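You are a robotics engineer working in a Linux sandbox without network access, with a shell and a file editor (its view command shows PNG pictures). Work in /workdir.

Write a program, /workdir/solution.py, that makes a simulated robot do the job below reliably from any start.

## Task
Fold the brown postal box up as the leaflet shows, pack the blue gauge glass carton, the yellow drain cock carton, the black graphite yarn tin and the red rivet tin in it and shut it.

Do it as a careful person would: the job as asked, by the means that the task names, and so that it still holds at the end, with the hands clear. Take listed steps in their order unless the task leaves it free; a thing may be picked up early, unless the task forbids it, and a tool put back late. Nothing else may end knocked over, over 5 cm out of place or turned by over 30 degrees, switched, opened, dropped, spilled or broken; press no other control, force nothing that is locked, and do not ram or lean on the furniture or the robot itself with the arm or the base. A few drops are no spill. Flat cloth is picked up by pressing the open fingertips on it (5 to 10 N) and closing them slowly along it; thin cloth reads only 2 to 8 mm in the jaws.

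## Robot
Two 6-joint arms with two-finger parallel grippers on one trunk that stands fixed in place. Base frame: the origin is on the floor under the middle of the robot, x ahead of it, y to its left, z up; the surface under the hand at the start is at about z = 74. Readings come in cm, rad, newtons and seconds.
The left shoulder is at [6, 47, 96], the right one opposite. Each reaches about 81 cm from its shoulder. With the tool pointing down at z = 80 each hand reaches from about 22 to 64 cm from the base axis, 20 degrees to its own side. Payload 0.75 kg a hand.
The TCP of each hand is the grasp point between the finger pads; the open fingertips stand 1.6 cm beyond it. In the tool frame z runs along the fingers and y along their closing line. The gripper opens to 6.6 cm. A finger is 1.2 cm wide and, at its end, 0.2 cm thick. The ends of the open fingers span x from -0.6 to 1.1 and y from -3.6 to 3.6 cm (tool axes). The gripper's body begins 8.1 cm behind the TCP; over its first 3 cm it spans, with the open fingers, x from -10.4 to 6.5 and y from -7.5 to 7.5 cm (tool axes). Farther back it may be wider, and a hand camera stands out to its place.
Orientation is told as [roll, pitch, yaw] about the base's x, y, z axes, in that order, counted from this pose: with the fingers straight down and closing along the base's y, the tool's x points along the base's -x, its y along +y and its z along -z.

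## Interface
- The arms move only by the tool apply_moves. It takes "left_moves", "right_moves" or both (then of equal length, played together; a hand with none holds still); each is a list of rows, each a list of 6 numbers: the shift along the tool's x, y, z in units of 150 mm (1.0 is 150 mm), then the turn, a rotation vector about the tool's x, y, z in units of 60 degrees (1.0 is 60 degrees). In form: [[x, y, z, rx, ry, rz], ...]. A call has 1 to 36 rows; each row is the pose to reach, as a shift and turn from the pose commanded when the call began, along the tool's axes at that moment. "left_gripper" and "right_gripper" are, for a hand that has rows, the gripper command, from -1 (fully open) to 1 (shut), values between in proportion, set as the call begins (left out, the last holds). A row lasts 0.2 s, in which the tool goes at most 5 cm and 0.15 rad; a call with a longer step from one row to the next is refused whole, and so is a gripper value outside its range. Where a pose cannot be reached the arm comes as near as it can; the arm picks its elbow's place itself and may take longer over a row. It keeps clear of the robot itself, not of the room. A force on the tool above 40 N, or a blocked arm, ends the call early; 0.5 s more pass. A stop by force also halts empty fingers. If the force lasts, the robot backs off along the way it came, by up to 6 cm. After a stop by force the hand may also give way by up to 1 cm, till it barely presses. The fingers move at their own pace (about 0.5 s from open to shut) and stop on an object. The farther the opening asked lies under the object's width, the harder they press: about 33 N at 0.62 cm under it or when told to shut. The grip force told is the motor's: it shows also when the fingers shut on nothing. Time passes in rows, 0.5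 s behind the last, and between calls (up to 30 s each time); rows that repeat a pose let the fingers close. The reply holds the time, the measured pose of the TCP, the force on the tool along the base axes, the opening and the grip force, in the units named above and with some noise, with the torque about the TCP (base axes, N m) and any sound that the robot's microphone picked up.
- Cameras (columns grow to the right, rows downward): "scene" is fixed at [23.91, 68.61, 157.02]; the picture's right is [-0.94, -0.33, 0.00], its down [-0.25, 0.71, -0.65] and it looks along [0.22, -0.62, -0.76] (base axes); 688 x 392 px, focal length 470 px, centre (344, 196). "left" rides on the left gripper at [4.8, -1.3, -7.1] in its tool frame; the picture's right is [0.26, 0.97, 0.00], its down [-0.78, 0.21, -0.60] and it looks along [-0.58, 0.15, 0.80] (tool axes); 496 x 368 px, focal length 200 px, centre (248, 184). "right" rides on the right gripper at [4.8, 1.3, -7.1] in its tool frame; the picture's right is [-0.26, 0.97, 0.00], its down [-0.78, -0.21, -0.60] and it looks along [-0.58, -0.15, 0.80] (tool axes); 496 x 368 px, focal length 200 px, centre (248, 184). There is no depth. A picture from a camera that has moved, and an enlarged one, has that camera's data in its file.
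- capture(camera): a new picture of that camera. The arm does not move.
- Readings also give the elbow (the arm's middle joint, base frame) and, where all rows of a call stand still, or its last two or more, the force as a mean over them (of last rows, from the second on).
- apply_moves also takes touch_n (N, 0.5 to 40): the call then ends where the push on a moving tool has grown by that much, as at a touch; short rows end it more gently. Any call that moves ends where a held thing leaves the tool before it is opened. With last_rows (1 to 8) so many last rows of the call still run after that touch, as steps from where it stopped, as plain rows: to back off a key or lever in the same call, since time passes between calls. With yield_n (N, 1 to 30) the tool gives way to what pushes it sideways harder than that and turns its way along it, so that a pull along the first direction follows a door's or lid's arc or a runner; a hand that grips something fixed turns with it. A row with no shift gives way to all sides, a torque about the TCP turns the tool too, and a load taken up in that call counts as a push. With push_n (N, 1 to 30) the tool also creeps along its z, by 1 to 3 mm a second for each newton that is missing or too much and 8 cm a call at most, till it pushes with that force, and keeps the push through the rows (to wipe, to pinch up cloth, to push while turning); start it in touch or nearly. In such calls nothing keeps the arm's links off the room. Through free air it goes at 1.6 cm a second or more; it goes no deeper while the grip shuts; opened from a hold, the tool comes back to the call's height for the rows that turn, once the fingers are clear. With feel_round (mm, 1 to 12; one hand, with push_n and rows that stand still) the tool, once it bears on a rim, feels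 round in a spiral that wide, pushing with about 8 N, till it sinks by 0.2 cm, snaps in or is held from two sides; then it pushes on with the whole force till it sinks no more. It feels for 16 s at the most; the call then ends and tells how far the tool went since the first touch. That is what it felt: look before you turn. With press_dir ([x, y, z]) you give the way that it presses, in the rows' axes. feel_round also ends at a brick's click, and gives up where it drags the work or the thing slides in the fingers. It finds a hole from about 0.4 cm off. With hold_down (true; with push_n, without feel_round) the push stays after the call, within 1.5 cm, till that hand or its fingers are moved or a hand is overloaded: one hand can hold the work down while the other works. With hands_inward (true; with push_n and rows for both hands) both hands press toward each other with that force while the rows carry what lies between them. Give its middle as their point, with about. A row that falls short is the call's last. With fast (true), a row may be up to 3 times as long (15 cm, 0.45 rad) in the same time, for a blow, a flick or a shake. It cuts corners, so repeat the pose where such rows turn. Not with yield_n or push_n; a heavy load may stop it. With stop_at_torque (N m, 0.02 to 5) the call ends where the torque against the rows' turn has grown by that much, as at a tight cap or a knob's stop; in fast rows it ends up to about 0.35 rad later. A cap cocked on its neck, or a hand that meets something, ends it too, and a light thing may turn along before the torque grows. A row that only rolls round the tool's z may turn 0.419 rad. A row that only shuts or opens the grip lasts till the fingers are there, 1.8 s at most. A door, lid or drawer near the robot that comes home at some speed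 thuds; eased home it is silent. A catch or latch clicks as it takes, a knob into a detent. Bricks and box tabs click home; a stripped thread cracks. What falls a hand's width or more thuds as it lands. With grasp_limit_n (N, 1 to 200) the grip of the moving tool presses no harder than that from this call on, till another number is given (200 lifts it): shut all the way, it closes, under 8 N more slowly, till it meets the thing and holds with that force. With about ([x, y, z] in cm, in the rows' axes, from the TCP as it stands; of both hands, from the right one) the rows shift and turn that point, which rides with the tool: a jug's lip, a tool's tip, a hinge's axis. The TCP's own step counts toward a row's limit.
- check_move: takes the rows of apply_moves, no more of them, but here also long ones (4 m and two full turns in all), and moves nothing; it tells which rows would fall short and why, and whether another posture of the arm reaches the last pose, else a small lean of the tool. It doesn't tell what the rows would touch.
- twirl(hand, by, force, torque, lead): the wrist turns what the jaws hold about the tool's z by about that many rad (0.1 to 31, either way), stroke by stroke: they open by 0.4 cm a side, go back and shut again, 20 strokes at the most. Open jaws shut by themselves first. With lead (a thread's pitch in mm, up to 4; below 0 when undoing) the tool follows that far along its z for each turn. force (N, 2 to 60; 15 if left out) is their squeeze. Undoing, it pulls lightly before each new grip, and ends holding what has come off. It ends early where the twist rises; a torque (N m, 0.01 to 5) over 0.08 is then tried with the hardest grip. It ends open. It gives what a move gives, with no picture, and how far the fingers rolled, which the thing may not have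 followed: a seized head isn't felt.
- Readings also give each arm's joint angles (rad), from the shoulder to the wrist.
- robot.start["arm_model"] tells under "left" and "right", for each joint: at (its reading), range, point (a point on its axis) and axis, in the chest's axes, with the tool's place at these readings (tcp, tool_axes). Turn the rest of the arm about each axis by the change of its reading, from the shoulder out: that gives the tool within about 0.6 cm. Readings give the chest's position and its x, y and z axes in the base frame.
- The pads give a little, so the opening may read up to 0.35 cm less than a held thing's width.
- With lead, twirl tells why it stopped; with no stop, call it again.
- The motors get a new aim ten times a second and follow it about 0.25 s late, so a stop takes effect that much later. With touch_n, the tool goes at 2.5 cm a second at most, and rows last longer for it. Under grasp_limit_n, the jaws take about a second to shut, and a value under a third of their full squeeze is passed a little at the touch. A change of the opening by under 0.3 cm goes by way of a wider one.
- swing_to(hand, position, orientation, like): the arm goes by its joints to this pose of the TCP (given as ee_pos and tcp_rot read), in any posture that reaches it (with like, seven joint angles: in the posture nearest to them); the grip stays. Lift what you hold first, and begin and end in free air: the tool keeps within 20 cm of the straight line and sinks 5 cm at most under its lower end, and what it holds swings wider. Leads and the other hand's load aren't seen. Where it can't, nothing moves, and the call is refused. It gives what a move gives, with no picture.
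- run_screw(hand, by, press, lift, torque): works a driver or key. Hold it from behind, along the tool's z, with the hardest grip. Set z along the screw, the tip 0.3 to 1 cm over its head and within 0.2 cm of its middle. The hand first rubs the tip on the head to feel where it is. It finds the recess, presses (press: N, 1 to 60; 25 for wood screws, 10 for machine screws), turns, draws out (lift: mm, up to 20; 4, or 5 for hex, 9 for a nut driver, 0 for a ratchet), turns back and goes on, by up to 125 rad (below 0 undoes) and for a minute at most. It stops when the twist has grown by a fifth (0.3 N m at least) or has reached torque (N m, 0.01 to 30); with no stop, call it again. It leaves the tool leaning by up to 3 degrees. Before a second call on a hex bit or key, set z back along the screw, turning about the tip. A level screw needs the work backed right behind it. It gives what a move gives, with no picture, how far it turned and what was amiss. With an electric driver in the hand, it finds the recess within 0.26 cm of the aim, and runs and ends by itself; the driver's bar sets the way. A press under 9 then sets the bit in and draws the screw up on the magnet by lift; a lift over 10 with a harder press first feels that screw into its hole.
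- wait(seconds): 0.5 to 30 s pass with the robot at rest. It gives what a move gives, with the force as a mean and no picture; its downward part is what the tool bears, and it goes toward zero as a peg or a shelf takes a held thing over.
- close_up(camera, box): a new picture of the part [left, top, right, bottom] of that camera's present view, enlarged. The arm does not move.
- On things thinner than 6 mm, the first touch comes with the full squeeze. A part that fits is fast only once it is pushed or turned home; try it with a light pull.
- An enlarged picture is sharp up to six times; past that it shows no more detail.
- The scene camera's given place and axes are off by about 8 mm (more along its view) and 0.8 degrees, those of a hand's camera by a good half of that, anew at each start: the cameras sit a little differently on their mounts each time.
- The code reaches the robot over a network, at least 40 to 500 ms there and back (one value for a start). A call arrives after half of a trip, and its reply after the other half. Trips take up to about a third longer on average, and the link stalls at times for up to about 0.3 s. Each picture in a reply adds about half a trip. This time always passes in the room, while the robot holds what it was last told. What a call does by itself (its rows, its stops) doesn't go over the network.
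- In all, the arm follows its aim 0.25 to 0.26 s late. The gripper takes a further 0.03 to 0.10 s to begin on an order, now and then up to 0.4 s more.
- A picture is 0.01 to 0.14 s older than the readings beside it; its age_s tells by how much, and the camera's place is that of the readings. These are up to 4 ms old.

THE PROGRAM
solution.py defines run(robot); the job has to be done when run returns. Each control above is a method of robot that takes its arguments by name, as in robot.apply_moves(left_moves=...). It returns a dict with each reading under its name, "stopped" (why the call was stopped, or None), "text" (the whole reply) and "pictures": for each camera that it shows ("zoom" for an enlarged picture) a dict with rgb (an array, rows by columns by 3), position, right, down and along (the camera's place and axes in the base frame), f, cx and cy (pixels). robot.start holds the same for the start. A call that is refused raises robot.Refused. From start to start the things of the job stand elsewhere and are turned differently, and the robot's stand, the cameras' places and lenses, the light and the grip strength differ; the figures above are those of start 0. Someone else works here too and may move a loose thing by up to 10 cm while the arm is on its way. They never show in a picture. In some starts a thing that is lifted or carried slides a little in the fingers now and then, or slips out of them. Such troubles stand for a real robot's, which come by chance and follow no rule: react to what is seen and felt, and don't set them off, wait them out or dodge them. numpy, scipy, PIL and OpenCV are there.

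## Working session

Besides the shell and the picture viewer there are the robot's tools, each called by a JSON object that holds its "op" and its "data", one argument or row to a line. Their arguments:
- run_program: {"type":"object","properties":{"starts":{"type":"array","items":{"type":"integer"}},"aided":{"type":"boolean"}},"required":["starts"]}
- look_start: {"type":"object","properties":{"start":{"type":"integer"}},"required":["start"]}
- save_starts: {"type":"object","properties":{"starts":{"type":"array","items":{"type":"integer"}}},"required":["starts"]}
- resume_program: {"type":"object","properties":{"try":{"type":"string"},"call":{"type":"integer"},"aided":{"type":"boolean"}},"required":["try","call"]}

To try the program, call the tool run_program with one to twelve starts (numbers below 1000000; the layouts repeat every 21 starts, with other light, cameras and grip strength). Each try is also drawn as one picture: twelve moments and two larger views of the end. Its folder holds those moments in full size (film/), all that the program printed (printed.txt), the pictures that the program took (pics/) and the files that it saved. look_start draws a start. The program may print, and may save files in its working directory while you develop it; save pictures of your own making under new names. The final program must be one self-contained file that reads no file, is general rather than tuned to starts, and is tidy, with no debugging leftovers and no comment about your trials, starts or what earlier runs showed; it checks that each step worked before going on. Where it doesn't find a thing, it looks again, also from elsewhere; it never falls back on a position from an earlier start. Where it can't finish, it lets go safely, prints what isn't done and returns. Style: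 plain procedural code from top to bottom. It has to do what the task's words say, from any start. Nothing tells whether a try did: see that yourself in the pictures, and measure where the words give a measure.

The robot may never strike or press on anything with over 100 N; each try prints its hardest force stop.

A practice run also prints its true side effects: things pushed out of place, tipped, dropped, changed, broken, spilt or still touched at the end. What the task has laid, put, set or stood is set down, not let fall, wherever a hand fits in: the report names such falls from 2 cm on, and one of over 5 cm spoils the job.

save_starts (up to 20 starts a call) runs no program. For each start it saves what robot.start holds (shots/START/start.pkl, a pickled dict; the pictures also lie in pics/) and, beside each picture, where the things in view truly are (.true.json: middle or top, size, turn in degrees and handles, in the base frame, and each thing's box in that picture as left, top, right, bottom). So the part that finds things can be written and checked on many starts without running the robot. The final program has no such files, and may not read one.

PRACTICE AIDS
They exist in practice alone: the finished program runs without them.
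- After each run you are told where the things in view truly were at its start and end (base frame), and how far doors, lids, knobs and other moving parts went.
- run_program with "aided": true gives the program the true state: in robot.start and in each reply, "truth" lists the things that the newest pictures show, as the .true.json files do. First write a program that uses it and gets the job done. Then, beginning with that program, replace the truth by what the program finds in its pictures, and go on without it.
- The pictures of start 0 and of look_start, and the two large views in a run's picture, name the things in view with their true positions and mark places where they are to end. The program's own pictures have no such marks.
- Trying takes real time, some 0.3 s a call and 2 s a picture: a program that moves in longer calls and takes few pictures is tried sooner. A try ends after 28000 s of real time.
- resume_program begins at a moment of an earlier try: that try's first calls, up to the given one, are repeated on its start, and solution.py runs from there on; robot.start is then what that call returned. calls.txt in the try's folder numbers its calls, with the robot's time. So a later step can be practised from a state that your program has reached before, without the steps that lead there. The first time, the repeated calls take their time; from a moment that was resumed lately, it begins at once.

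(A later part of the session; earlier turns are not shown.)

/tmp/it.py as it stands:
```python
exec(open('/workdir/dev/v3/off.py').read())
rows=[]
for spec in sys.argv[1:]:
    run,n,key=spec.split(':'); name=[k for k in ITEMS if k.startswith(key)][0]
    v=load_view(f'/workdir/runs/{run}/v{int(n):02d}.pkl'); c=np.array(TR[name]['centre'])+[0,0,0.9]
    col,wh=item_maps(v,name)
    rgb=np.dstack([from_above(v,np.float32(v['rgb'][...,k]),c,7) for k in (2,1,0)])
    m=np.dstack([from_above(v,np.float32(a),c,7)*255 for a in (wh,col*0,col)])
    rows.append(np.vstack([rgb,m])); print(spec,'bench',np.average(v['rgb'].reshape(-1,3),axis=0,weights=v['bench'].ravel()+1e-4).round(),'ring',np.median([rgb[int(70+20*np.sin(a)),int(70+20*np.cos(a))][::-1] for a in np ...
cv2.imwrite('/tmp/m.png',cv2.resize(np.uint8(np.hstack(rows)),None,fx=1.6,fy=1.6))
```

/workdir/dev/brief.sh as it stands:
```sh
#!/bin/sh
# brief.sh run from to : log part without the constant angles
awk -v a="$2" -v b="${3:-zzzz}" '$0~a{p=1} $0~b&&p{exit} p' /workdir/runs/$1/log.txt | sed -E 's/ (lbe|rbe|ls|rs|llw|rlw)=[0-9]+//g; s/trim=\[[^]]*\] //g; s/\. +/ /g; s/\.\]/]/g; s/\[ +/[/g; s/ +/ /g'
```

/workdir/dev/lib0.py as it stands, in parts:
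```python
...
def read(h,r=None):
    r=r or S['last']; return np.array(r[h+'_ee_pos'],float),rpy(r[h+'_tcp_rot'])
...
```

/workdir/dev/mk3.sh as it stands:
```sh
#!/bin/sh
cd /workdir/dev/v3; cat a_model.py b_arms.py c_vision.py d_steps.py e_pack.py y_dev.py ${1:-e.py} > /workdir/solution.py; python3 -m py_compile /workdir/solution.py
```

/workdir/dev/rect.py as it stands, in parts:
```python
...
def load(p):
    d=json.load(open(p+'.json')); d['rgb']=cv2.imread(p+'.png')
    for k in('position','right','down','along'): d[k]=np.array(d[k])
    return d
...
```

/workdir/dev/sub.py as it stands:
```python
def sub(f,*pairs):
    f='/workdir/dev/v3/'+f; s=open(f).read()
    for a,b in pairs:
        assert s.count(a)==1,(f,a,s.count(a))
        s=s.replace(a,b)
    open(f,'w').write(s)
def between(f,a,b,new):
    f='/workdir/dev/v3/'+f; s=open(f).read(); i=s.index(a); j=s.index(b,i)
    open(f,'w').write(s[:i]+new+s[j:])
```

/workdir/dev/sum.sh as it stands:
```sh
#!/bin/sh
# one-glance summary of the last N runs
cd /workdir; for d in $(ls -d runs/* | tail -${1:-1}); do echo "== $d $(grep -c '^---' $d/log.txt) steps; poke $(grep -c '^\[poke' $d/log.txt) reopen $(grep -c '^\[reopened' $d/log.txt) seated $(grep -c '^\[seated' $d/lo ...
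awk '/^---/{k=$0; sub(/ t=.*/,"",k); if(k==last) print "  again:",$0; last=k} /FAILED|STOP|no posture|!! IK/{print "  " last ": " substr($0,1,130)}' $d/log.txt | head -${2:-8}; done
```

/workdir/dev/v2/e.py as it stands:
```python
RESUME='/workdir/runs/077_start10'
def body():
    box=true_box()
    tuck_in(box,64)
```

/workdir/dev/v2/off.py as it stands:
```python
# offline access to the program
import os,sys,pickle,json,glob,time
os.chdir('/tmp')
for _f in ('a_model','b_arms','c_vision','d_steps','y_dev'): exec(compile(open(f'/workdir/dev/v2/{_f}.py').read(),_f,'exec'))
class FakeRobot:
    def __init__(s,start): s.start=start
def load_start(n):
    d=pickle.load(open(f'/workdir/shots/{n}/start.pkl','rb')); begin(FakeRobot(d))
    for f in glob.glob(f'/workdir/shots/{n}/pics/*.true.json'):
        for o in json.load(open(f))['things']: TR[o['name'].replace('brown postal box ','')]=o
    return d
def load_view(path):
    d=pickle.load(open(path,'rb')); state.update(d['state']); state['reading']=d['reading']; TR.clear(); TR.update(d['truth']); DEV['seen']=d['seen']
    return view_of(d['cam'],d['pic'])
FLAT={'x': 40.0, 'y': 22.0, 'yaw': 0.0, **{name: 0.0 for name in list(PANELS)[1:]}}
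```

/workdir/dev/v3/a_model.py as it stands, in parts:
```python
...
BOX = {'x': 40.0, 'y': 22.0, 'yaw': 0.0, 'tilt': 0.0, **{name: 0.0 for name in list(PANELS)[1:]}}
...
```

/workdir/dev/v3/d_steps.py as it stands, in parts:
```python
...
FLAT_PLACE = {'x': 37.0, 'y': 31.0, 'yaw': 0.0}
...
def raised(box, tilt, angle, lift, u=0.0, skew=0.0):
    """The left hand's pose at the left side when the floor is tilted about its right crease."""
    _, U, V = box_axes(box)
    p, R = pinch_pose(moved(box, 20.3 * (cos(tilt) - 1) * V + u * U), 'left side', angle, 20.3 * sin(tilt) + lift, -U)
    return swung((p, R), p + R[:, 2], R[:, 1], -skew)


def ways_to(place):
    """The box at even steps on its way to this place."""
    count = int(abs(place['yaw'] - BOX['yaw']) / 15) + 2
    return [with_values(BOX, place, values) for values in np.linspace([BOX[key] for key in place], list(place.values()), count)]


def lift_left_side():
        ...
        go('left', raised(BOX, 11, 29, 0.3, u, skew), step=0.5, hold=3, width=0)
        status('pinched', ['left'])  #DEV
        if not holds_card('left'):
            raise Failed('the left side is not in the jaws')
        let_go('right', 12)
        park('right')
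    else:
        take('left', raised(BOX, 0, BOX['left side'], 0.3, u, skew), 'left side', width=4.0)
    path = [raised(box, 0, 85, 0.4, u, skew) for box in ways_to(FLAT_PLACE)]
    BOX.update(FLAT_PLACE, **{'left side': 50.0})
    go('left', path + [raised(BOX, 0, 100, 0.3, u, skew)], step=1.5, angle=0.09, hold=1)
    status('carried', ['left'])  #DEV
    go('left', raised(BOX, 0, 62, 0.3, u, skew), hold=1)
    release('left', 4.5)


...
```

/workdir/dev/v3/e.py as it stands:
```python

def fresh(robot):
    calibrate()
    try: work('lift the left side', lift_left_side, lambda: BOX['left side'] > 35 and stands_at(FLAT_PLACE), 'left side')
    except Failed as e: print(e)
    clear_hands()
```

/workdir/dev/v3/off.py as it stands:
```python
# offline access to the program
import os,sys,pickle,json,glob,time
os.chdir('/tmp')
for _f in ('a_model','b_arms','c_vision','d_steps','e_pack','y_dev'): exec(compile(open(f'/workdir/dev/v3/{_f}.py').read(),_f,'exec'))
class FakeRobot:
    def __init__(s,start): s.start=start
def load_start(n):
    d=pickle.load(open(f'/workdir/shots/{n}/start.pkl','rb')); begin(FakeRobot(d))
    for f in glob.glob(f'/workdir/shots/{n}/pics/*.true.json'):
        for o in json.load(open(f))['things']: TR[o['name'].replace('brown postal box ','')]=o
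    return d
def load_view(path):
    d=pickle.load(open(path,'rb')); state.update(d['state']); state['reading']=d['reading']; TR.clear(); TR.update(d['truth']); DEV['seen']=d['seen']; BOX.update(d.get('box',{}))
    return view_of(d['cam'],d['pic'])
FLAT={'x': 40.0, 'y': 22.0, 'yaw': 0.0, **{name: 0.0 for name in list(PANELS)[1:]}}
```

```bash
cd /workdir; for d in $(ls -d runs/* | tail -3); do echo == $d; sh dev/brief.sh $(basename $d) "^--- lift" | grep -v "hold\]\|short \|glide\|touch" | cut -c1-175 | head -16; done
```

```text
== runs/096_start25
--- lift the left side t=56.0
 prising 0 25
 seen#18 35.5 18.9 -35.9 258/0 err=-0.4,-0.1,-0.1/0
[poke v=15.17 z=0.35] #67 t=84.5 box=[35.9, 19.1, 74.1] -36 | l off=[0.6 0.4 0.4] F=[11 4 -8] w=6.58
[more] #69 t=90.3 box=[35.9, 19.0, 75.2] -36 tilt=6 | l off=[0.9 1.3 0.3] F=[4 3 -2] w=6.58
[lifted 22.7] #69 t=90.3 box=[35.9, 19.0, 75.2] -36 tilt=6 | l off=[0.9 1.3 0.3] F=[4 3 -2] w=6.58
 seen#20 35.6 19.0 -36.0 250/0 err=-0.3,-0.1,-0.2/28
[pinched] #86 t=115.0 box=[35.8, 18.9, 76.6] -36 tilt=14 bw=4 | l off=[-0.1 -0.9 0.6] F=[-1 -4 0] w=0.2
 !! IK left [36.83 41.16 78.79] [0.18 0.16 0 2.55 1.51 0.01 -1.33]
FAILED the left hand was stopped: out of reach
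 seen#22 36.9 28.9 0.3 287/1 err=-0.2,-0.1,-0.5/42
--- lift the left side t=135.1
 prising -4 0
[carried] #102 t=146.2 box=[37.3, 31.3, 74.2] 1 tilt=1 | l off=[-0 0 0] F=[-7 2 4] w=0.19
 seen#24 36.7 31.2 -0.0 263/0 err=-0.2,-0.1,-0.3/49
end 157.8 real=164
== runs/096_start31
--- lift the left side t=57.8
 prising -5 -15
 seen#18 42.7 28.5 27.0 252/2 err=0.1,0.4,0.1/0
[poke v=14.82 z=0.45] #67 t=88.9 box=[42.6, 28.1, 74.2] 27 | l off=[0.2 0.5 0.2] F=[-8 8 8] w=6.56
[lifted 22.1] #68 t=93.4 box=[44.4, 25.3, 76.4] 26 tilt=13 fw=2 bw=3 | l off=[0.4 0.5 -0.3] F=[-2 17 -7] w=6.63
 seen#20 44.3 25.9 25.9 257/1 err=0.0,0.3,-0.2/0
[poke v=14.80 z=0.48] #84 t=117.2 box=[44.3, 25.6, 74.2] 26 | l off=[-0 0.4 0.2] F=[-9 8 8] w=6.58
[lifted 21.2] #85 t=121.6 box=[45.1, 24.8, 74.2] 24 | l off=[-0 -0.7 -0.2] F=[-2 0 -9] w=6.59
 seen#22 45.1 25.1 24.3 233/1 err=0.0,0.3,0.1/28
[pinched] #102 t=148.4 box=[44.8, 25.3, 76.5] 23 tilt=13 fw=2 bw=4 | l off=[0.2 -0.4 0.1] F=[3 -9 -11] w=0.18
[carried] #106 t=158.2 box=[37.5, 30.8, 75.0] 1 tilt=4 | l off=[0.2 0.1 0.2] F=[-7 2 2] w=0.19
 seen#24 37.0 31.7 -0.4 186/4 err=0.0,0.2,-0.1/47
end 169.8 real=185
== runs/096_start4
--- lift the left side t=56.8
 prising 0 25
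 seen#18 35.4 18.9 -35.5 246/1 err=-0.4,-0.1,-0.3/0
[poke v=15.15 z=0.52] #67 t=85.4 box=[35.8, 19.0, 74.2] -35 | l off=[0.7 0.4 0.3] F=[11 3 -9] w=6.6
[more] #69 t=91.2 box=[35.8, 19.0, 74.1] -35 | l off=[0.5 0.5 0.4] F=[4 1 -3] w=6.6
[lifted 21.9] #69 t=91.2 box=[35.8, 19.0, 74.1] -35 | l off=[0.5 0.5 0.4] F=[4 1 -3] w=6.6
 seen#20 35.4 18.9 -35.5 245/2 err=-0.4,-0.1,-0.4/10
[pinched] #86 t=115.6 box=[35.6, 18.9, 76.7] -35 tilt=14 bw=4 | l off=[-0.3 -1 0.5] F=[-1 -5 2] w=0.18
 !! IK left [36.83 41.16 78.79] [0.18 0.17 0 2.55 1.66 0.01 -1.5 ]
FAILED the left hand was stopped: out of reach
 seen#22 36.5 28.9 -0.6 240/2 err=-0.4,-0.1,-0.3/42
--- lift the left side t=134.2
 prising -4 0
[carried] #102 t=145.8 box=[37.3, 31.1, 74.1] 1 | l off=[-0.1 -0.1 0 ] F=[-8 1 9] w=0.18
 seen#24 36.7 31.1 -0.5 260/3 err=-0.4,-0.1,-0.5/49
end 157.9 real=155
```

```bash
cd /workdir; cat > /tmp/p.py <<'E'
exec(open('/workdir/dev/sub.py').read())
sub('d_steps.py',("""    path = [raised(box, 0, 85, 0.4, u, skew) for box in ways_to(FLAT_PLACE)]
""","""    boxes = ways_to(FLAT_PLACE)
    skews = np.linspace(skew, min(skew, 0), len(boxes))
    path = [raised(box, 0, 85, 0.4, u, skew) for box, skew in zip(boxes, skews)]
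"""),("path + [raised(BOX, 0, 100, 0.3, u, skew)]","path + [raised(BOX, 0, 100, 0.3, u, skews[-1])]"),("raised(BOX, 0, 62, 0.3, u, skew), hold=1","raised(BOX, 0, 62, 0.3, u, skews[-1]), hold=1"))
E
python3 /tmp/p.py; : > dev/v3/e.py; sh dev/mk3.sh
```

```text
(no output)
```

{"op": "run_program", "data": {
  "starts": [4,22,8,13,14,15],
  "aided": true
}}

```text
start 4: the program ran to its end; ended at 1028 s after 609 calls; force stops 0; side effects: none; picture: runs/097_start4/film.png
truly, at the start (base frame, cm): brown postal box middle [35.3, 18.3, 74.1], turned -125.0 degrees; blue gauge glass carton middle [42.8, -12.4, 76.0], turned -88.0 degrees; brown postal box inside top [35.5, 18.2, 74.3], turned -125.0 degrees; yellow drain cock carton middle [31.1, -12.4, 76.0], turned -88.0 degrees; black graphite yarn tin middle [43.1, -21.6, 75.9], turned -88.0 degrees; red rivet tin middle [31.4, -21.6, 75.9], turned -88.0 degrees; brown postal box right side middle [28.2, 8.0, 74.1], turned to 0.0 degrees (shut 90.0, open 0.0); brown postal box back wall middle [43.6, 12.6, 74.1], turned to -0.0 degrees (shut 90.0, open 0.0); brown postal box front wall middle [27.0, 24.0, 74.1], turned to -0.0 degrees (shut 90.0, open 0.0); brown postal box right back ear middle [36.4, 2.3, 74.1], turned to 0.0 degrees (shut 90.0, open 0.0); brown postal box right front ear middle [19.8, 13.8, 74.1], turned to -0.0 degrees (shut 90.0, open 0.0); brown postal box wall top middle [24.8, 25.6, 74.1], turned to -0.0 degrees (shut 90.0, open 0.0); order board middle [36.7, -16.4, 74.5], turned -88.0 degrees; brown postal box inner wall middle [22.6, 27.1, 74.1], turned to -0.0 degrees (shut 90.0, open 0.0); brown postal box left side middle [42.5, 28.6, 74.1], turned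 to 0.0 degrees (shut 90.0, open 0.0); brown postal box lid middle [51.5, 7.1, 74.1], turned to 0.0 degrees (shut 90.0, open 0.0)
truly, at the end (base frame, cm): brown postal box middle [38.5, 16.3, 74.1], turned -1.0 degrees; blue gauge glass carton middle [44.1, 17.1, 75.3], turned -91.0 degrees; brown postal box inside top [38.5, 16.5, 74.3], turned -1.0 degrees; yellow drain cock carton middle [32.8, 17.2, 75.3], turned -90.0 degrees; black graphite yarn tin middle [43.1, -21.6, 75.9], turned -88.0 degrees; red rivet tin middle [31.1, -12.6, 75.9], turned 86.0 degrees; brown postal box left lid wing middle [29.0, 34.0, 81.8], turned to 86.1 degrees (shut 90.0, open 0.0); order board middle [36.7, -16.4, 74.5], turned -88.0 degrees; brown postal box lid flap middle [39.0, 40.6, 85.5], turned to 62.4 degrees (shut 90.0, open 0.0); brown postal box lid middle [38.9, 34.4, 80.0], turned to -1.0 degrees (shut 90.0, open 0.0); brown postal box left back ear middle [31.2, 23.8, 76.6], turned to 89.9 degrees (shut 90.0, open 0.0); brown postal box left side middle [28.3, 16.5, 76.6], turned to 89.2 degrees (shut 90.0, open 0.0); brown postal box back wall middle [38.7, 26.1, 75.4], turned to 30.1 degrees (shut 90.0, open 0.0); brown postal box right lid wing middle [48.7, 33.6, 81.8], turned to 85.8 degrees (shut 90.0, open 0.0); brown postal box left front ear middle [31.1, 9.1, 76.6], turned to 89.6 degrees (shut 90.0, open 0.0); brown postal box wall top middle [38.3, 9.0, 79.0], turned to 90.3 degrees (shut 90.0, open 0.0)
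truly, parts that move: brown postal box right side turns from 90 (shut) to 0 (open) degrees: 0 at the start, -0.1 to 141.2 on the way, 89.1 at the end; brown postal box back wall turns from 90 (shut) to 0 (open) degrees: -0 at the start, -1.7 to 90.5 on the way, 30.1 at the end; brown postal box front wall turns from 90 (shut) to 0 (open) degrees: -0 at the start, -1.5 to 91.4 on the way, 89.4 at the end; brown postal box right back ear turns from 90 (shut) to 0 (open) degrees: 0 at the start, -8.8 to 154 on the way, 89.4 at the end; brown postal box right front ear turns from 90 (shut) to 0 (open) degrees: -0 at the start, -8.8 to 157.3 on the way, 89.6 at the end; brown postal box wall top turns from 90 (shut) to 0 (open) degrees: -0 at the start, -1.4 to 97.7 on the way, 90.3 at the end; brown postal box inner wall turns from 90 (shut) to 0 (open) degrees: -0 at the start, -1.1 to 109.7 on the way, 88.9 at the end; brown postal box left side turns from 90 (shut) to 0 (open) degrees: 0 at the start, 0 to 141.9 on the way, 89.2 at the end
Stopped: could not pack the red rivet tin. Not done: pack the four things, shut the box.

start 22: the program ran to its end; ended at 946 s after 459 calls; force stops 0; side effects: none; picture: runs/097_start22/film.png
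truly, at the start (base frame, cm): brown postal box middle [38.4, 24.9, 74.1], turned -64.0 degrees; blue gauge glass carton middle [39.8, -4.6, 76.0], turned -73.0 degrees; brown postal box inside top [38.6, 25.0, 74.3], turned -64.0 degrees; yellow drain cock carton middle [28.5, -7.7, 76.0], turned -73.0 degrees; black graphite yarn tin middle [42.5, -13.4, 75.9], turned -73.0 degrees; red rivet tin middle [31.2, -16.5, 75.9], turned -73.0 degrees; order board middle [35.0, -10.1, 74.5], turned -73.0 degrees; brown postal box front wall middle [29.4, 20.4, 74.1], turned to -0.0 degrees (shut 90.0, open 0.0); brown postal box wall top middle [26.9, 19.2, 74.1], turned to -0.0 degrees (shut 90.0, open 0.0); brown postal box right side middle [44.0, 13.6, 74.1], turned to 0.0 degrees (shut 90.0, open 0.0); brown postal box right front ear middle [34.8, 9.1, 74.1], turned to -0.0 degrees (shut 90.0, open 0.0); brown postal box inner wall middle [24.5, 18.0, 74.1], turned to -0.0 degrees (shut 90.0, open 0.0); brown postal box back wall middle [47.4, 29.4, 74.1], turned to -0.0 degrees (shut 90.0, open 0.0); brown postal box left side middle [32.8, 36.2, 74.1], turned to 0.0 degrees (shut 90.0, open 0.0); brown postal box right back ear middle [53.0, 18.1, 74.1], turned to 0.0 degrees (shut 90.0, open 0.0); brown postal box left front ear middle [23.7, 31.6, 74.1], turned to -0.0 degrees (shut 90.0, open 0.0)
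truly, at the end (base frame, cm): brown postal box middle [39.0, 15.4, 74.1], turned -2.0 degrees; brown postal box inside top [39.0, 15.6, 74.3], turned -2.0 degrees; brown postal box left back ear middle [31.8, 23.1, 76.6], turned to 89.4 degrees (shut 90.0, open 0.0); brown postal box left lid wing middle [29.3, 16.3, 77.1], turned to 87.7 degrees (shut 90.0, open 0.0); brown postal box left side middle [28.8, 15.9, 76.6], turned to 89.3 degrees (shut 90.0, open 0.0); brown postal box lid middle [39.0, 16.2, 78.9], turned to 93.0 degrees (shut 90.0, open 0.0); brown postal box back wall middle [39.3, 23.2, 76.6], turned to 87.4 degrees (shut 90.0, open 0.0); order board middle [35.0, -10.1, 74.5], turned -73.0 degrees; brown postal box wall top middle [38.7, 8.1, 79.0], turned to 90.5 degrees (shut 90.0, open 0.0); brown postal box right back ear middle [46.8, 22.5, 76.6], turned to 89.4 degrees (shut 90.0, open 0.0); brown postal box lid flap middle [38.7, 8.9, 76.9], turned to 86.6 degrees (shut 90.0, open 0.0); brown postal box inner wall middle [38.7, 8.5, 76.6], turned to 88.6 degrees (shut 90.0, open 0.0); brown postal box front wall middle [38.7, 7.8, 76.6], turned to 89.4 degrees (shut 90.0, open 0.0); brown postal box right lid wing middle [48.8, 15.5, 77.1], turned to 87.7 degrees (shut 90.0, open 0.0); brown postal box right side middle [49.2, 15.0, 76.6], turned to 89.3 degrees (shut 90.0, open 0.0)
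truly, parts that move: brown postal box front wall turns from 90 (shut) to 0 (open) degrees: -0 at the start, -0 to 91.3 on the way, 89.4 at the end; brown postal box wall top turns from 90 (shut) to 0 (open) degrees: -0 at the start, -0 to 96.8 on the way, 90.5 at the end; brown postal box right side turns from 90 (shut) to 0 (open) degrees: 0 at the start, -0.1 to 141.2 on the way, 89.3 at the end; brown postal box right front ear turns from 90 (shut) to 0 (open) degrees: -0 at the start, -8.6 to 158.6 on the way, 89.6 at the end; brown postal box inner wall turns from 90 (shut) to 0 (open) degrees: -0 at the start, -0 to 110.3 on the way, 88.6 at the end; brown postal box back wall turns from 90 (shut) to 0 (open) degrees: -0 at the start, -1.8 to 90.6 on the way, 87.4 at the end; brown postal box left side turns from 90 (shut) to 0 (open) degrees: 0 at the start, 0 to 141.1 on the way, 89.3 at the end; brown postal box right back ear turns from 90 (shut) to 0 (open) degrees: 0 at the start, -8.6 to 157.1 on the way, 89.4 at the end
Trying again to pack the red rivet tin: the red rivet tin is not in the jaws

start 8: the program ran to its end; ended at 896 s after 464 calls; force stops 0; side effects: none; picture: runs/097_start8/film.png
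truly, at the start (base frame, cm): brown postal box middle [39.8, 18.2, 74.1], turned -81.0 degrees; blue gauge glass carton middle [41.1, -5.8, 76.0], turned -74.0 degrees; brown postal box inside top [39.9, 18.2, 74.3], turned -81.0 degrees; yellow drain cock carton middle [29.8, -8.7, 76.0], turned -74.0 degrees; black graphite yarn tin middle [43.7, -14.6, 75.9], turned -74.0 degrees; red rivet tin middle [32.3, -17.5, 75.9], turned -74.0 degrees; order board middle [36.2, -11.2, 74.5], turned -74.0 degrees; brown postal box front wall middle [29.8, 16.6, 74.1], turned to -0.0 degrees (shut 90.0, open 0.0); brown postal box right front ear middle [31.6, 4.2, 74.1], turned to -0.0 degrees (shut 90.0, open 0.0); brown postal box wall top middle [27.1, 16.2, 74.1], turned to -0.0 degrees (shut 90.0, open 0.0); brown postal box inner wall middle [24.4, 15.8, 74.1], turned to -0.0 degrees (shut 90.0, open 0.0); brown postal box right side middle [41.7, 5.8, 74.1], turned to 0.0 degrees (shut 90.0, open 0.0); brown postal box left front ear middle [27.7, 29.0, 74.1], turned to -0.0 degrees (shut 90.0, open 0.0); brown postal box back wall middle [49.7, 19.8, 74.1], turned to -0.0 degrees (shut 90.0, open 0.0); brown postal box right back ear middle [51.6, 7.4, 74.1], turned to 0.0 degrees (shut 90.0, open 0.0); brown postal box left side middle [37.8, 30.6, 74.1], turned to 0.0 degrees (shut 90.0, open 0.0)
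truly, at the end (base frame, cm): brown postal box inside top [38.6, 15.2, 74.3], turned -4.0 degrees; order board middle [36.2, -11.2, 74.5], turned -74.0 degrees; brown postal box left back ear middle [31.6, 22.9, 76.6], turned to 89.4 degrees (shut 90.0, open 0.0); brown postal box left lid wing middle [28.8, 16.2, 77.0], turned to 87.8 degrees (shut 90.0, open 0.0); brown postal box left side middle [28.4, 15.8, 76.6], turned to 89.4 degrees (shut 90.0, open 0.0); brown postal box lid middle [38.6, 15.8, 78.8], turned to 93.8 degrees (shut 90.0, open 0.0); brown postal box back wall middle [39.1, 22.8, 76.6], turned to 87.4 degrees (shut 90.0, open 0.0); brown postal box left front ear middle [30.8, 8.3, 76.6], turned to 89.6 degrees (shut 90.0, open 0.0); brown postal box wall top middle [38.0, 7.7, 78.9], turned to 90.6 degrees (shut 90.0, open 0.0); red club t-shirt middle [49.9, -58.9, 74.2], its own corners (two of the hem, then the upper outer ends) [[26.3, -80.2, 74.2], [21.9, -44.0, 74.3], [59.2, -30.1, 74.3], [65.8, -84.6, 74.3]], the middle of its top edge [72.1, -56.2, 74.2], 100% lying open; brown postal box lid flap middle [38.1, 8.5, 76.7], turned to 85.8 degrees (shut 90.0, open 0.0); brown postal box inner wall middle [38.1, 8.1, 76.6], turned to 88.6 degrees (shut 90.0, open 0.0); brown postal box front wall middle [38.0, 7.4, 76.6], turned to 89.4 degrees (shut 90.0, open 0.0); brown postal box right lid wing middle [48.3, 14.8, 77.0], turned to 87.8 degrees (shut 90.0, open 0.0); brown postal box right side middle [48.7, 14.3, 76.6], turned to 89.4 degrees (shut 90.0, open 0.0)
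truly, parts that move: brown postal box front wall turns from 90 (shut) to 0 (open) degrees: -0 at the start, -0 to 91.3 on the way, 89.4 at the end; brown postal box right front ear turns from 90 (shut) to 0 (open) degrees: -0 at the start, -7.5 to 157.1 on the way, 89.6 at the end; brown postal box wall top turns from 90 (shut) to 0 (open) degrees: -0 at the start, -0 to 97.9 on the way, 90.6 at the end; brown postal box inner wall turns from 90 (shut) to 0 (open) degrees: -0 at the start, -0 to 110.5 on the way, 88.6 at the end; brown postal box right side turns from 90 (shut) to 0 (open) degrees: 0 at the start, -0.1 to 140.5 on the way, 89.4 at the end; brown postal box left front ear turns from 90 (shut) to 0 (open) degrees: -0 at the start, -8 to 156.3 on the way, 89.6 at the end; brown postal box back wall turns from 90 (shut) to 0 (open) degrees: -0 at the start, -1.8 to 90.6 on the way, 87.4 at the end; brown postal box right back ear turns from 90 (shut) to 0 (open) degrees: 0 at the start, -7.6 to 156 on the way, 89.4 at the end

start 13: the program ran to its end; ended at 926 s after 471 calls; force stops 0; side effects: none; picture: runs/097_start13/film.png
truly, at the start (base frame, cm): brown postal box middle [38.2, 21.7, 74.1], turned -82.0 degrees; blue gauge glass carton middle [41.7, -7.5, 76.0], turned -91.0 degrees; brown postal box inside top [38.4, 21.8, 74.3], turned -82.0 degrees; yellow drain cock carton middle [30.0, -6.9, 76.0], turned -91.0 degrees; black graphite yarn tin middle [41.5, -16.7, 75.9], turned -91.0 degrees; red rivet tin middle [29.8, -16.1, 75.9], turned -91.0 degrees; brown postal box front wall middle [28.2, 20.3, 74.1], turned to -0.0 degrees (shut 90.0, open 0.0); brown postal box right side middle [40.0,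 9.3, 74.1], turned to 0.0 degrees (shut 90.0, open 0.0); brown postal box wall top middle [25.5, 19.9, 74.1], turned to -0.0 degrees (shut 90.0, open 0.0); brown postal box back wall middle [48.2, 23.2, 74.1], turned to -0.0 degrees (shut 90.0, open 0.0); order board middle [35.4, -11.2, 74.5], turned -91.0 degrees; brown postal box right front ear middle [29.9, 7.9, 74.1], turned to -0.0 degrees (shut 90.0, open 0.0); brown postal box inner wall middle [22.9, 19.5, 74.1], turned to -0.0 degrees (shut 90.0, open 0.0); brown postal box left side middle [36.4, 34.2, 74.1], turned to 0.0 degrees (shut 90.0, open 0.0); brown postal box right back ear middle [49.9, 10.7, 74.1], turned to 0.0 degrees (shut 90.0, open 0.0); brown postal box left front ear middle [26.3, 32.7, 74.1], turned to -0.0 degrees (shut 90.0, open 0.0)
truly, at the end (base frame, cm): brown postal box middle [39.1, 15.4, 74.1], turned -3.0 degrees; brown postal box inside top [39.1, 15.6, 74.3], turned -3.0 degrees; order board middle [35.4, -11.2, 74.5], turned -91.0 degrees; brown postal box left lid wing middle [29.4, 16.2, 77.0], turned to 87.7 degrees (shut 90.0, open 0.0); brown postal box left side middle [28.9, 15.8, 76.6], turned to 89.4 degrees (shut 90.0, open 0.0); brown postal box back wall middle [39.5, 23.1, 76.6], turned to 87.8 degrees (shut 90.0, open 0.0); brown postal box lid middle [39.1, 16.1, 78.8], turned to 93.3 degrees (shut 90.0, open 0.0); brown postal box wall top middle [38.8, 8.0, 78.9], turned to 90.7 degrees (shut 90.0, open 0.0); red club t-shirt middle [49.9, -58.9, 74.2], its own corners (two of the hem, then the upper outer ends) [[26.4, -80.1, 74.2], [21.9, -43.9, 74.3], [59.2, -30.1, 74.3], [65.8, -84.6, 74.3]], the middle of its top edge [72.1, -56.1, 74.2], 100%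 lying open; brown postal box lid flap middle [38.8, 8.9, 76.7], turned to 86.5 degrees (shut 90.0, open 0.0); brown postal box inner wall middle [38.8, 8.4, 76.6], turned to 88.5 degrees (shut 90.0, open 0.0); brown postal box front wall middle [38.8, 7.7, 76.6], turned to 89.4 degrees (shut 90.0, open 0.0); brown postal box right lid wing middle [48.9, 15.4, 77.0], turned to 87.7 degrees (shut 90.0, open 0.0); brown postal box right side middle [49.3, 14.9, 76.6], turned to 89.4 degrees (shut 90.0, open 0.0)
truly, parts that move: brown postal box front wall turns from 90 (shut) to 0 (open) degrees: -0 at the start, -0 to 90.9 on the way, 89.4 at the end; brown postal box right side turns from 90 (shut) to 0 (open) degrees: 0 at the start, -0.1 to 141.9 on the way, 89.4 at the end; brown postal box wall top turns from 90 (shut) to 0 (open) degrees: -0 at the start, -0 to 97 on the way, 90.7 at the end; brown postal box back wall turns from 90 (shut) to 0 (open) degrees: -0 at the start, -1.9 to 90.6 on the way, 87.8 at the end; brown postal box right front ear turns from 90 (shut) to 0 (open) degrees: -0 at the start, -9.9 to 157.9 on the way, 89.6 at the end; brown postal box inner wall turns from 90 (shut) to 0 (open) degrees: -0 at the start, -0 to 109.7 on the way, 88.5 at the end; brown postal box left side turns from 90 (shut) to 0 (open) degrees: 0 at the start, 0 to 141.1 on the way, 89.4 at the end; brown postal box right back ear turns from 90 (shut) to 0 (open) degrees: 0 at the start, -10 to 157.4 on the way, 89.9 at the end

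start 14: the program ran to its end; ended at 624 s after 336 calls; force stops 0; side effects: none; picture: runs/097_start14/film.png
truly, at the start (base frame, cm): brown postal box middle [35.3, 20.1, 74.1], turned -87.0 degrees; blue gauge glass carton middle [43.3, -5.8, 76.0], turned -86.0 degrees; brown postal box inside top [35.5, 20.1, 74.3], turned -87.0 degrees; yellow drain cock carton middle [31.6, -6.2, 76.0], turned -86.0 degrees; black graphite yarn tin middle [43.9, -15.0, 75.9], turned -86.0 degrees; red rivet tin middle [32.2, -15.3, 75.9], turned -86.0 degrees; order board middle [37.4, -10.0, 74.5], turned -86.0 degrees; brown postal box right side middle [36.0, 7.6, 74.1], turned to 0.0 degrees (shut 90.0, open 0.0); brown postal box front wall middle [25.3, 19.6, 74.1], turned to -0.0 degrees (shut 90.0, open 0.0); brown postal box right front ear middle [25.7, 7.0, 74.1], turned to -0.0 degrees (shut 90.0, open 0.0); brown postal box wall top middle [22.5, 19.4, 74.1], turned to -0.0 degrees (shut 90.0, open 0.0); brown postal box inner wall middle [19.8, 19.3, 74.1], turned to -0.0 degrees (shut 90.0, open 0.0); brown postal box back wall middle [45.4, 20.6, 74.1], turned to -0.0 degrees (shut 90.0, open 0.0); brown postal box right back ear middle [46.0, 8.1, 74.1], turned to 0.0 degrees (shut 90.0, open 0.0); brown postal box left side middle [34.7, 32.7, 74.1], turned to 0.0 degrees (shut 90.0, open 0.0); brown postal box left front ear middle [24.4, 32.1, 74.1], turned to -0.0 degrees (shut 90.0, open 0.0)
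truly, at the end (base frame, cm): brown postal box middle [39.5, 15.4, 74.1], turned -1.0 degrees; blue gauge glass carton middle [43.3, -5.8, 76.0], turned -86.0 degrees; brown postal box inside top [39.5, 15.6, 74.3], turned -1.0 degrees; yellow drain cock carton middle [31.6, -6.2, 76.0], turned -86.0 degrees; black graphite yarn tin middle [43.9, -15.0, 75.9], turned -86.0 degrees; red rivet tin middle [32.2, -15.3, 75.9], turned -86.0 degrees; brown postal box left lid wing middle [30.1, 33.1, 81.8], turned to 85.9 degrees (shut 90.0, open 0.0); brown postal box lid flap middle [40.1, 39.6, 85.6], turned to 61.9 degrees (shut 90.0, open 0.0); order board middle [37.4, -10.0, 74.5], turned -86.0 degrees; brown postal box lid middle [40.0, 33.4, 80.1], turned to -1.1 degrees (shut 90.0, open 0.0); brown postal box left back ear middle [32.2, 22.9, 76.6], turned to 90.7 degrees (shut 90.0, open 0.0); brown postal box left side middle [29.3, 15.7, 76.6], turned to 89.1 degrees (shut 90.0, open 0.0); brown postal box back wall middle [39.8, 25.2, 75.4], turned to 30.5 degrees (shut 90.0, open 0.0); brown postal box right lid wing middle [49.8, 32.6, 81.9], turned to 86.3 degrees (shut 90.0, open 0.0); brown postal box left front ear middle [32.1, 8.3, 76.6], turned to 89.6 degrees (shut 90.0, open 0.0); brown postal box wall top middle [39.3, 8.1, 79.0], turned to 88.0 degrees (shut 90.0, open 0.0)
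truly, parts that move: brown postal box right side turns from 90 (shut) to 0 (open) degrees: 0 at the start, -0.1 to 141.4 on the way, 89.1 at the end; brown postal box front wall turns from 90 (shut) to 0 (open) degrees: -0 at the start, -0 to 91.3 on the way, 89.4 at the end; brown postal box right front ear turns from 90 (shut) to 0 (open) degrees: -0 at the start, -8.9 to 157.7 on the way, 89.6 at the end; brown postal box wall top turns from 90 (shut) to 0 (open) degrees: -0 at the start, -0 to 95.8 on the way, 88 at the end; brown postal box inner wall turns from 90 (shut) to 0 (open) degrees: -0 at the start, -0 to 111.1 on the way, 91.1 at the end; brown postal box back wall turns from 90 (shut) to 0 (open) degrees: -0 at the start, -2 to 90.6 on the way, 30.5 at the end; brown postal box right back ear turns from 90 (shut) to 0 (open) degrees: 0 at the start, -8.9 to 156.1 on the way, 90.2 at the end; brown postal box left side turns from 90 (shut) to 0 (open) degrees: 0 at the start, 0 to 141.4 on the way, 89.1 at the end
Stopped: the yellow drain cock carton was not found. Not done: pack the four things, shut the box.

start 15: the program ran to its end; ended at 779 s after 454 calls; force stops 0; side effects: none; picture: runs/097_start15/film.png
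truly, at the start (base frame, cm): brown postal box middle [41.7, 19.9, 74.1], turned -64.0 degrees; blue gauge glass carton middle [44.0, -9.9, 76.0], turned -70.0 degrees; brown postal box inside top [41.8, 20.0, 74.3], turned -64.0 degrees; yellow drain cock carton middle [32.9, -13.5, 76.0], turned -70.0 degrees; black graphite yarn tin middle [47.2, -18.6, 75.9], turned -70.0 degrees; red rivet tin middle [36.0, -22.2, 75.9], turned -70.0 degrees; order board middle [39.5, -15.6, 74.5], turned -70.0 degrees; brown postal box inner wall middle [27.7, 13.1, 74.1], turned to -0.0 degrees (shut 90.0, open 0.0); brown postal box wall top middle [30.1, 14.3, 74.1], turned to -0.0 degrees (shut 90.0, open 0.0); brown postal box front wall middle [32.6, 15.5, 74.1], turned to -0.0 degrees (shut 90.0, open 0.0); brown postal box right front ear middle [37.9, 4.2, 74.1], turned to -0.0 degrees (shut 90.0, open 0.0); brown postal box left front ear middle [27.0, 26.7, 74.1], turned to -0.0 degrees (shut 90.0, open 0.0); brown postal box right side middle [47.2, 8.6, 74.1], turned to 0.0 degrees (shut 90.0, open 0.0); brown postal box left side middle [36.2, 31.2, 74.1], turned to 0.0 degrees (shut 90.0, open 0.0); brown postal box back wall middle [50.7, 24.3, 74.1], turned to -0.0 degrees (shut 90.0, open 0.0); brown postal box right back ear middle [56.2, 13.0, 74.1], turned to 0.0 degrees (shut 90.0, open 0.0)
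truly, at the end (base frame, cm): brown postal box middle [37.8, 15.2, 74.1], turned 0.0 degrees; blue gauge glass carton middle [44.0, -9.9, 76.0], turned -70.0 degrees; brown postal box inside top [37.8, 15.4, 74.3], turned 0.0 degrees; yellow drain cock carton middle [32.9, -14.2, 76.0], turned -64.0 degrees; black graphite yarn tin middle [47.2, -18.6, 75.9], turned -70.0 degrees; red rivet tin middle [36.0, -22.2, 75.9], turned -70.0 degrees; brown postal box left lid wing middle [28.0, 32.5, 82.0], turned to 84.9 degrees (shut 90.0, open 0.0); order board middle [39.5, -15.6, 74.5], turned -70.0 degrees; brown postal box lid flap middle [37.9, 39.3, 85.8], turned to 60.7 degrees (shut 90.0, open 0.0); brown postal box lid middle [37.9, 33.2, 80.2], turned to -1.0 degrees (shut 90.0, open 0.0); brown postal box left back ear middle [30.3, 22.5, 76.6], turned to 90.8 degrees (shut 90.0, open 0.0); brown postal box left side middle [27.6, 15.2, 76.6], turned to 89.8 degrees (shut 90.0, open 0.0); brown postal box back wall middle [37.8, 24.9, 75.4], turned to 31.1 degrees (shut 90.0, open 0.0); brown postal box right lid wing middle [47.7, 32.5, 82.0], turned to 84.7 degrees (shut 90.0, open 0.0); brown postal box left front ear middle [30.5, 7.9, 76.6], turned to 89.6 degrees (shut 90.0, open 0.0); brown postal box wall top middle [37.7, 7.8, 78.9], turned to 91.3 degrees (shut 90.0, open 0.0)
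truly, parts that move: brown postal box inner wall turns from 90 (shut) to 0 (open) degrees: -0 at the start, -0 to 109.2 on the way, 87.8 at the end; brown postal box wall top turns from 90 (shut) to 0 (open) degrees: -0 at the start, -0 to 97.8 on the way, 91.3 at the end; brown postal box front wall turns from 90 (shut) to 0 (open) degrees: -0 at the start, -0 to 91.3 on the way, 89.4 at the end; brown postal box right front ear turns from 90 (shut) to 0 (open) degrees: -0 at the start, -6.7 to 159.3 on the way, 89.6 at the end; brown postal box left front ear turns from 90 (shut) to 0 (open) degrees: -0 at the start, -7.5 to 159.1 on the way, 89.6 at the end; brown postal box right side turns from 90 (shut) to 0 (open) degrees: 0 at the start, -0.1 to 139.8 on the way, 89.4 at the end; brown postal box left side turns from 90 (shut) to 0 (open) degrees: 0 at the start, 0 to 140.5 on the way, 89.8 at the end; brown postal box back wall turns from 90 (shut) to 0 (open) degrees: -0 at the start, -1.6 to 90.6 on the way, 31.1 at the end
Stopped: could not pack the yellow drain cock carton. Not done: pack the four things, shut the box.
```

```bash
cd /workdir; sh dev/sum.sh 6 | grep -v "left back ear"
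```

```text
== runs/097_start13 20 steps; poke 1 reopen 0 seated 2 end 926.1 real=1009
  --- fold the front wall:   !! STOP right #224 stopped in row 3 (right hand): the held thing left the tool; the commanded pose is now the measured 
== runs/097_start14 15 steps; poke 1 reopen 0 seated 3 end 624.1 real=665
== runs/097_start15 16 steps; poke 1 reopen 1 seated 2 end 778.7 real=844
== runs/097_start22 20 steps; poke 1 reopen 0 seated 2 end 945.5 real=967
  --- red rivet tin: FAILED the red rivet tin is not in the jaws
== runs/097_start4 18 steps; poke 1 reopen 0 seated 2 end 1028.2 real=1039
== runs/097_start8 20 steps; poke 1 reopen 1 seated 3 end 895.8 real=964
```

```bash
cd /workdir; sh dev/brief.sh 097_start14 "^--- press the front" | grep item | cut -c1-150 | head -8; echo; sh dev/brief.sh 097_start15 "^--- press the front" | grep -v seen | sed 's/box=.*|/|/' | cut -c1-150 | head -22; echo; sh dev/brief.sh 097_start4 "^--- red" | grep -v seen | sed 's/box=.*|/|/'| cut -c1-150 | head -14; echo;  sh dev/brief.sh 097_start22 "^--- red" "^--- black" | grep -v seen | sed 's/box=.*|/|/'| cut -c1-150 | head -14
```

```text
 item#57 yellow scene 0.00 [42.6 -5.3 75 ] 95 err=[11 0.9 0 ] 1
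 item#58 yellow right 0.23 [31.2 -6.5 75 ] 95 err=[-0.4 -0.3 0 ] 1
 item#59 yellow left 0.00 [38 14 74.3] 90 err=[6.4 20.2 -0.7] -4
 item#60 yellow right 0.07 [43.1 -6 75 ] 95 err=[11.5 0.2 0 ] 1
 item#61 yellow left 0.00 [38 30 75] 90 err=[6.4 36.2 0 ] -4

--- press the front wall home t=572.5
[pressed] #313 t=580.1 | l off=[-0 -0.1 -0.4] F=[4 -3 18] w=0.02
 !! short left [-0.99 0.86 -2.57] 0deg goal [38.51 8.7 92.97] #314
 item#57 yellow scene 0.52 [33.6 -13.7 75 ] 110 err=[0.7 -0.2 0 ] 0
 item#58 blue scene 0.69 [44.7 -10 75 ] 110 err=[0.7 -0.1 0 ] 0
 item#59 red scene 0.77 [36.7 -21.2 75 ] 90 err=[0.7 1 0.1] -20
 item#60 black scene 0.81 [47.8 -18.2 75 ] 90 err=[0.6 0.4 0.1] -20
--- yellow drain cock carton t=587.3
 item#61 yellow right 0.40 [33.9 -13.5 75 ] 110 err=[1 0 0] 0
 item#62 yellow right 0.48 [33.9 -13.4 75 ] 110 err=[1 0.1 0 ] 0
[picked yellow drain cock carton] #332 t=603.9 | r off=[0 0.1 0 ] F=[-1 -2 5] w=3.75
[put yellow drain cock carton] #335 t=607.9 | r off=[-0 0.1 0.2] F=[1 1 3] w=3.75
 item#63 yellow right 0.61 [33.6 -13.5 75 ] 115 err=[1 0.3 0 ] 1
 item#64 yellow right 0.41 [33.6 -13.7 75 ] 115 err=[1 0.1 0 ] 1
 item#65 yellow right 0.44 [33.5 -13.3 75 ] 115 err=[0.9 0.5 0 ] 1
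[picked yellow drain cock carton] #346 t=624.2 | r off=[0 0.1 -0.1] F=[-4 -5 2] w=3.73
[put yellow drain cock carton] #349 t=628.2 | r off=[0.1 -0 0.1] F=[1 1 3] w=3.73
 item#66 yellow right 0.60 [33.8 -14 75 ] 115 err=[0.9 0.3 0 ] 1
 item#67 yellow right 0.43 [33.9 -14.2 75 ] 115 err=[1 0.1 0 ] 1
 item#68 yellow right 0.46 [33.9 -14.1 75 ] 115 err=[1 0.2 0 ] 1
[picked yellow drain cock carton] #360 t=644.6 | r off=[-0 -0 -0.1] F=[-1 -2 3] w=3.76
[put yellow drain cock carton] #363 t=648.6 | r off=[0.2 0.3 0.4] F=[0 0 3] w=3.76

--- red rivet tin t=821.8
 item#96 red right 0.88 [30.8 -21.8 75 ] 90 err=[-0.6 -0.2 0.1] -2
 item#97 red right 0.88 [30.8 -21.8 75 ] 90 err=[-0.6 -0.2 0.1] -2
[picked red rivet tin] #487 t=836.2 | r off=[0.2 0.1 -0 ] F=[-2 -2 3] w=3.99
[put red rivet tin] #490 t=842.2 | r off=[0.2 0.2 0.1] F=[2 2 3] w=3.99
 item#98 red right 0.88 [30.9 -12.7 75 ] 90 err=[-0.5 -0.2 0.1] -68
 item#99 red right 0.87 [30.9 -12.7 75 ] 90 err=[-0.5 -0.2 0.1] -68
 item#100 red right 0.90 [30.9 -12.7 75 ] 90 err=[-0.5 -0.2 0.1] -68
[picked red rivet tin] #501 t=858.2 | r off=[0.1 0.2 0.1] F=[-1 -2 4] w=4.05
[put red rivet tin] #504 t=863.8 | r off=[0 0.1 0.2] F=[0 -1 5] w=4.05
 item#101 red right 0.89 [30.8 -12.9 75 ] 90 err=[-0.4 -0.1 0.1] 53
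 item#102 red right 0.87 [30.7 -13 75 ] 90 err=[-0.5 -0.2 0.1] 53
 item#103 red right 0.88 [30.7 -12.9 75 ] 90 err=[-0.5 -0.1 0.1] 53
[picked red rivet tin] #515 t=880.2 | r off=[0 -0 0] F=[-2 -4 4] w=3.99

--- red rivet tin t=760.3
 item#72 red right 0.89 [31.3 -16.5 75 ] 90 err=[0.1 0 0.1] -17
 item#73 red right 0.90 [31.4 -16.4 75 ] 90 err=[0.2 0.1 0.1] -17
[picked red rivet tin] #371 t=779.9 | r off=[0.1 0.2 0 ] F=[-1 -1 3] w=0.01
FAILED the red rivet tin is not in the jaws
 item#74 red scene 0.00 [38 -2 75] 90 err=[6.6 7 0.1] -20
 item#75 red right 0.84 [31.4 -9 75 ] 90 err=[0 0 0.1] -20
 item#78 red left 0.86 [31.3 -8.8 75 ] 90 err=[-0.1 0.2 0.1] -20
 item#79 red left 0.87 [31.3 -8.8 75 ] 90 err=[-0.1 0.2 0.1] -20
[picked red rivet tin] #392 t=812.2 | l off=[-0 -0.1 -0.1] F=[-5 9 5] w=3.98
[put red rivet tin] #395 t=820.3 | l off=[-0 0 0.1] F=[1 0 4] w=3.98
 item#80 red left 0.89 [39 19.3 74.3] 90 err=[-0.2 0.3 0.1] 5
```

```bash
cd /workdir; python3 /tmp/it.py 097_start14:57:yellow 097_start14:58:yellow 097_start14:60:yellow 097_start15:61:yellow 097_start15:62:yellow 097_start14:57:blue
```

```text
097_start14:57:yellow bench [ 89. 111.  91.] ring [46.46 46.29 51.17] mid [71.75 71.44 77.75]
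097_start14:58:yellow bench [64. 79. 63.] ring [163.73 134.17  73.02] mid [151.53 147.29 148.18]
097_start14:60:yellow bench [71. 87. 70.] ring [24.44 25.59 22.84] mid [25.57 26.57 23.57]
097_start15:61:yellow bench [108. 129. 107.] ring [230.36 191.12 203.6 ] mid [210.72 204.69 211.06]
097_start15:62:yellow bench [107. 127. 107.] ring [212.12 194.2  207.46] mid [146.94 136.23 142.38]
097_start14:57:blue bench [ 89. 111.  91.] ring [137.16 114.21 134.55] mid [233.44 230.55 235.44]
```

View /tmp/m.png

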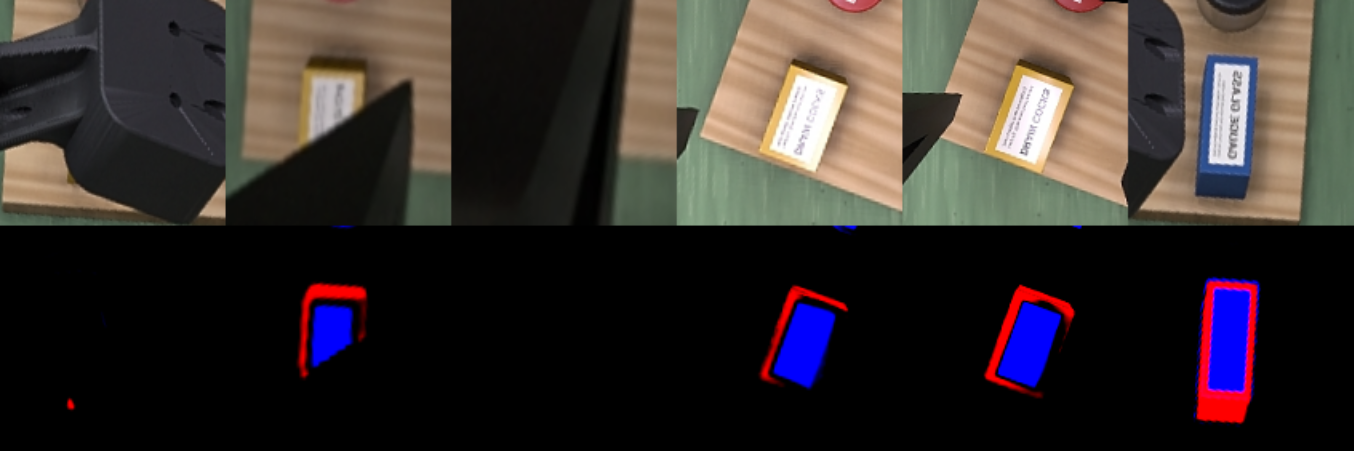

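```bash
cd /workdir; python3 - <<'E'
import pickle,numpy as np
P=np.array([[n,*pickle.load(open(f'shots/{n}/start.pkl','rb'))['pictures']['scene']['position']] for n in range(41)])
print(P[np.argsort(P[:,2])].round().astype(int).tolist())
E
```

```text
Traceback (most recent call last):
  File "<stdin>", line 2, in <module>
FileNotFoundError: [Errno 2] No such file or directory: 'shots/20/start.pkl'
```

```bash
cd /workdir; python3 - <<'E'
import pickle,numpy as np,glob
P=np.array([[int(d.split('/')[1]),*pickle.load(open(d,'rb'))['pictures']['scene']['position']] for d in glob.glob('shots/*/start.pkl')])
print(P[np.argsort(P[:,2])].round().astype(int).tolist())
E
```

```text
[[23, 31, -95, 152], [2, 25, -62, 137], [29, 18, -60, 144], [22, 31, -41, 165], [13, -1, -38, 154], [38, -13, -38, 189], [39, -3, -36, 158], [16, -1, -33, 155], [9, -4, -28, 159], [32, 1, -27, 162], [14, 28, 62, 159], [28, 15, 66, 161], [8, 26, 68, 157], [26, 25, 69, 152], [0, 24, 69, 157], [17, 38, 71, 155], [19, 23, 72, 142], [34, 16, 75, 147], [21, 24, 77, 148], [18, 29, 78, 142], [25, 34, 80, 146], [7, 9, 80, 144], [40, 39, 80, 133], [36, 36, 81, 144], [30, 18, 83, 147], [3, 25, 84, 142], [1, 0, 86, 136], [15, 34, 87, 134], [33, 13, 88, 135], [5, 22, 90, 180], [10, 24, 93, 144], [31, 37, 94, 145], [37, 17, 107, 171], [24, -3, 109, 156], [4, 17, 109, 162], [35, 7, 110, 150], [27, 12, 112, 161], [11, 18, 114, 161], [12, 28, 115, 164], [6, 5, 135, 195]]
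```

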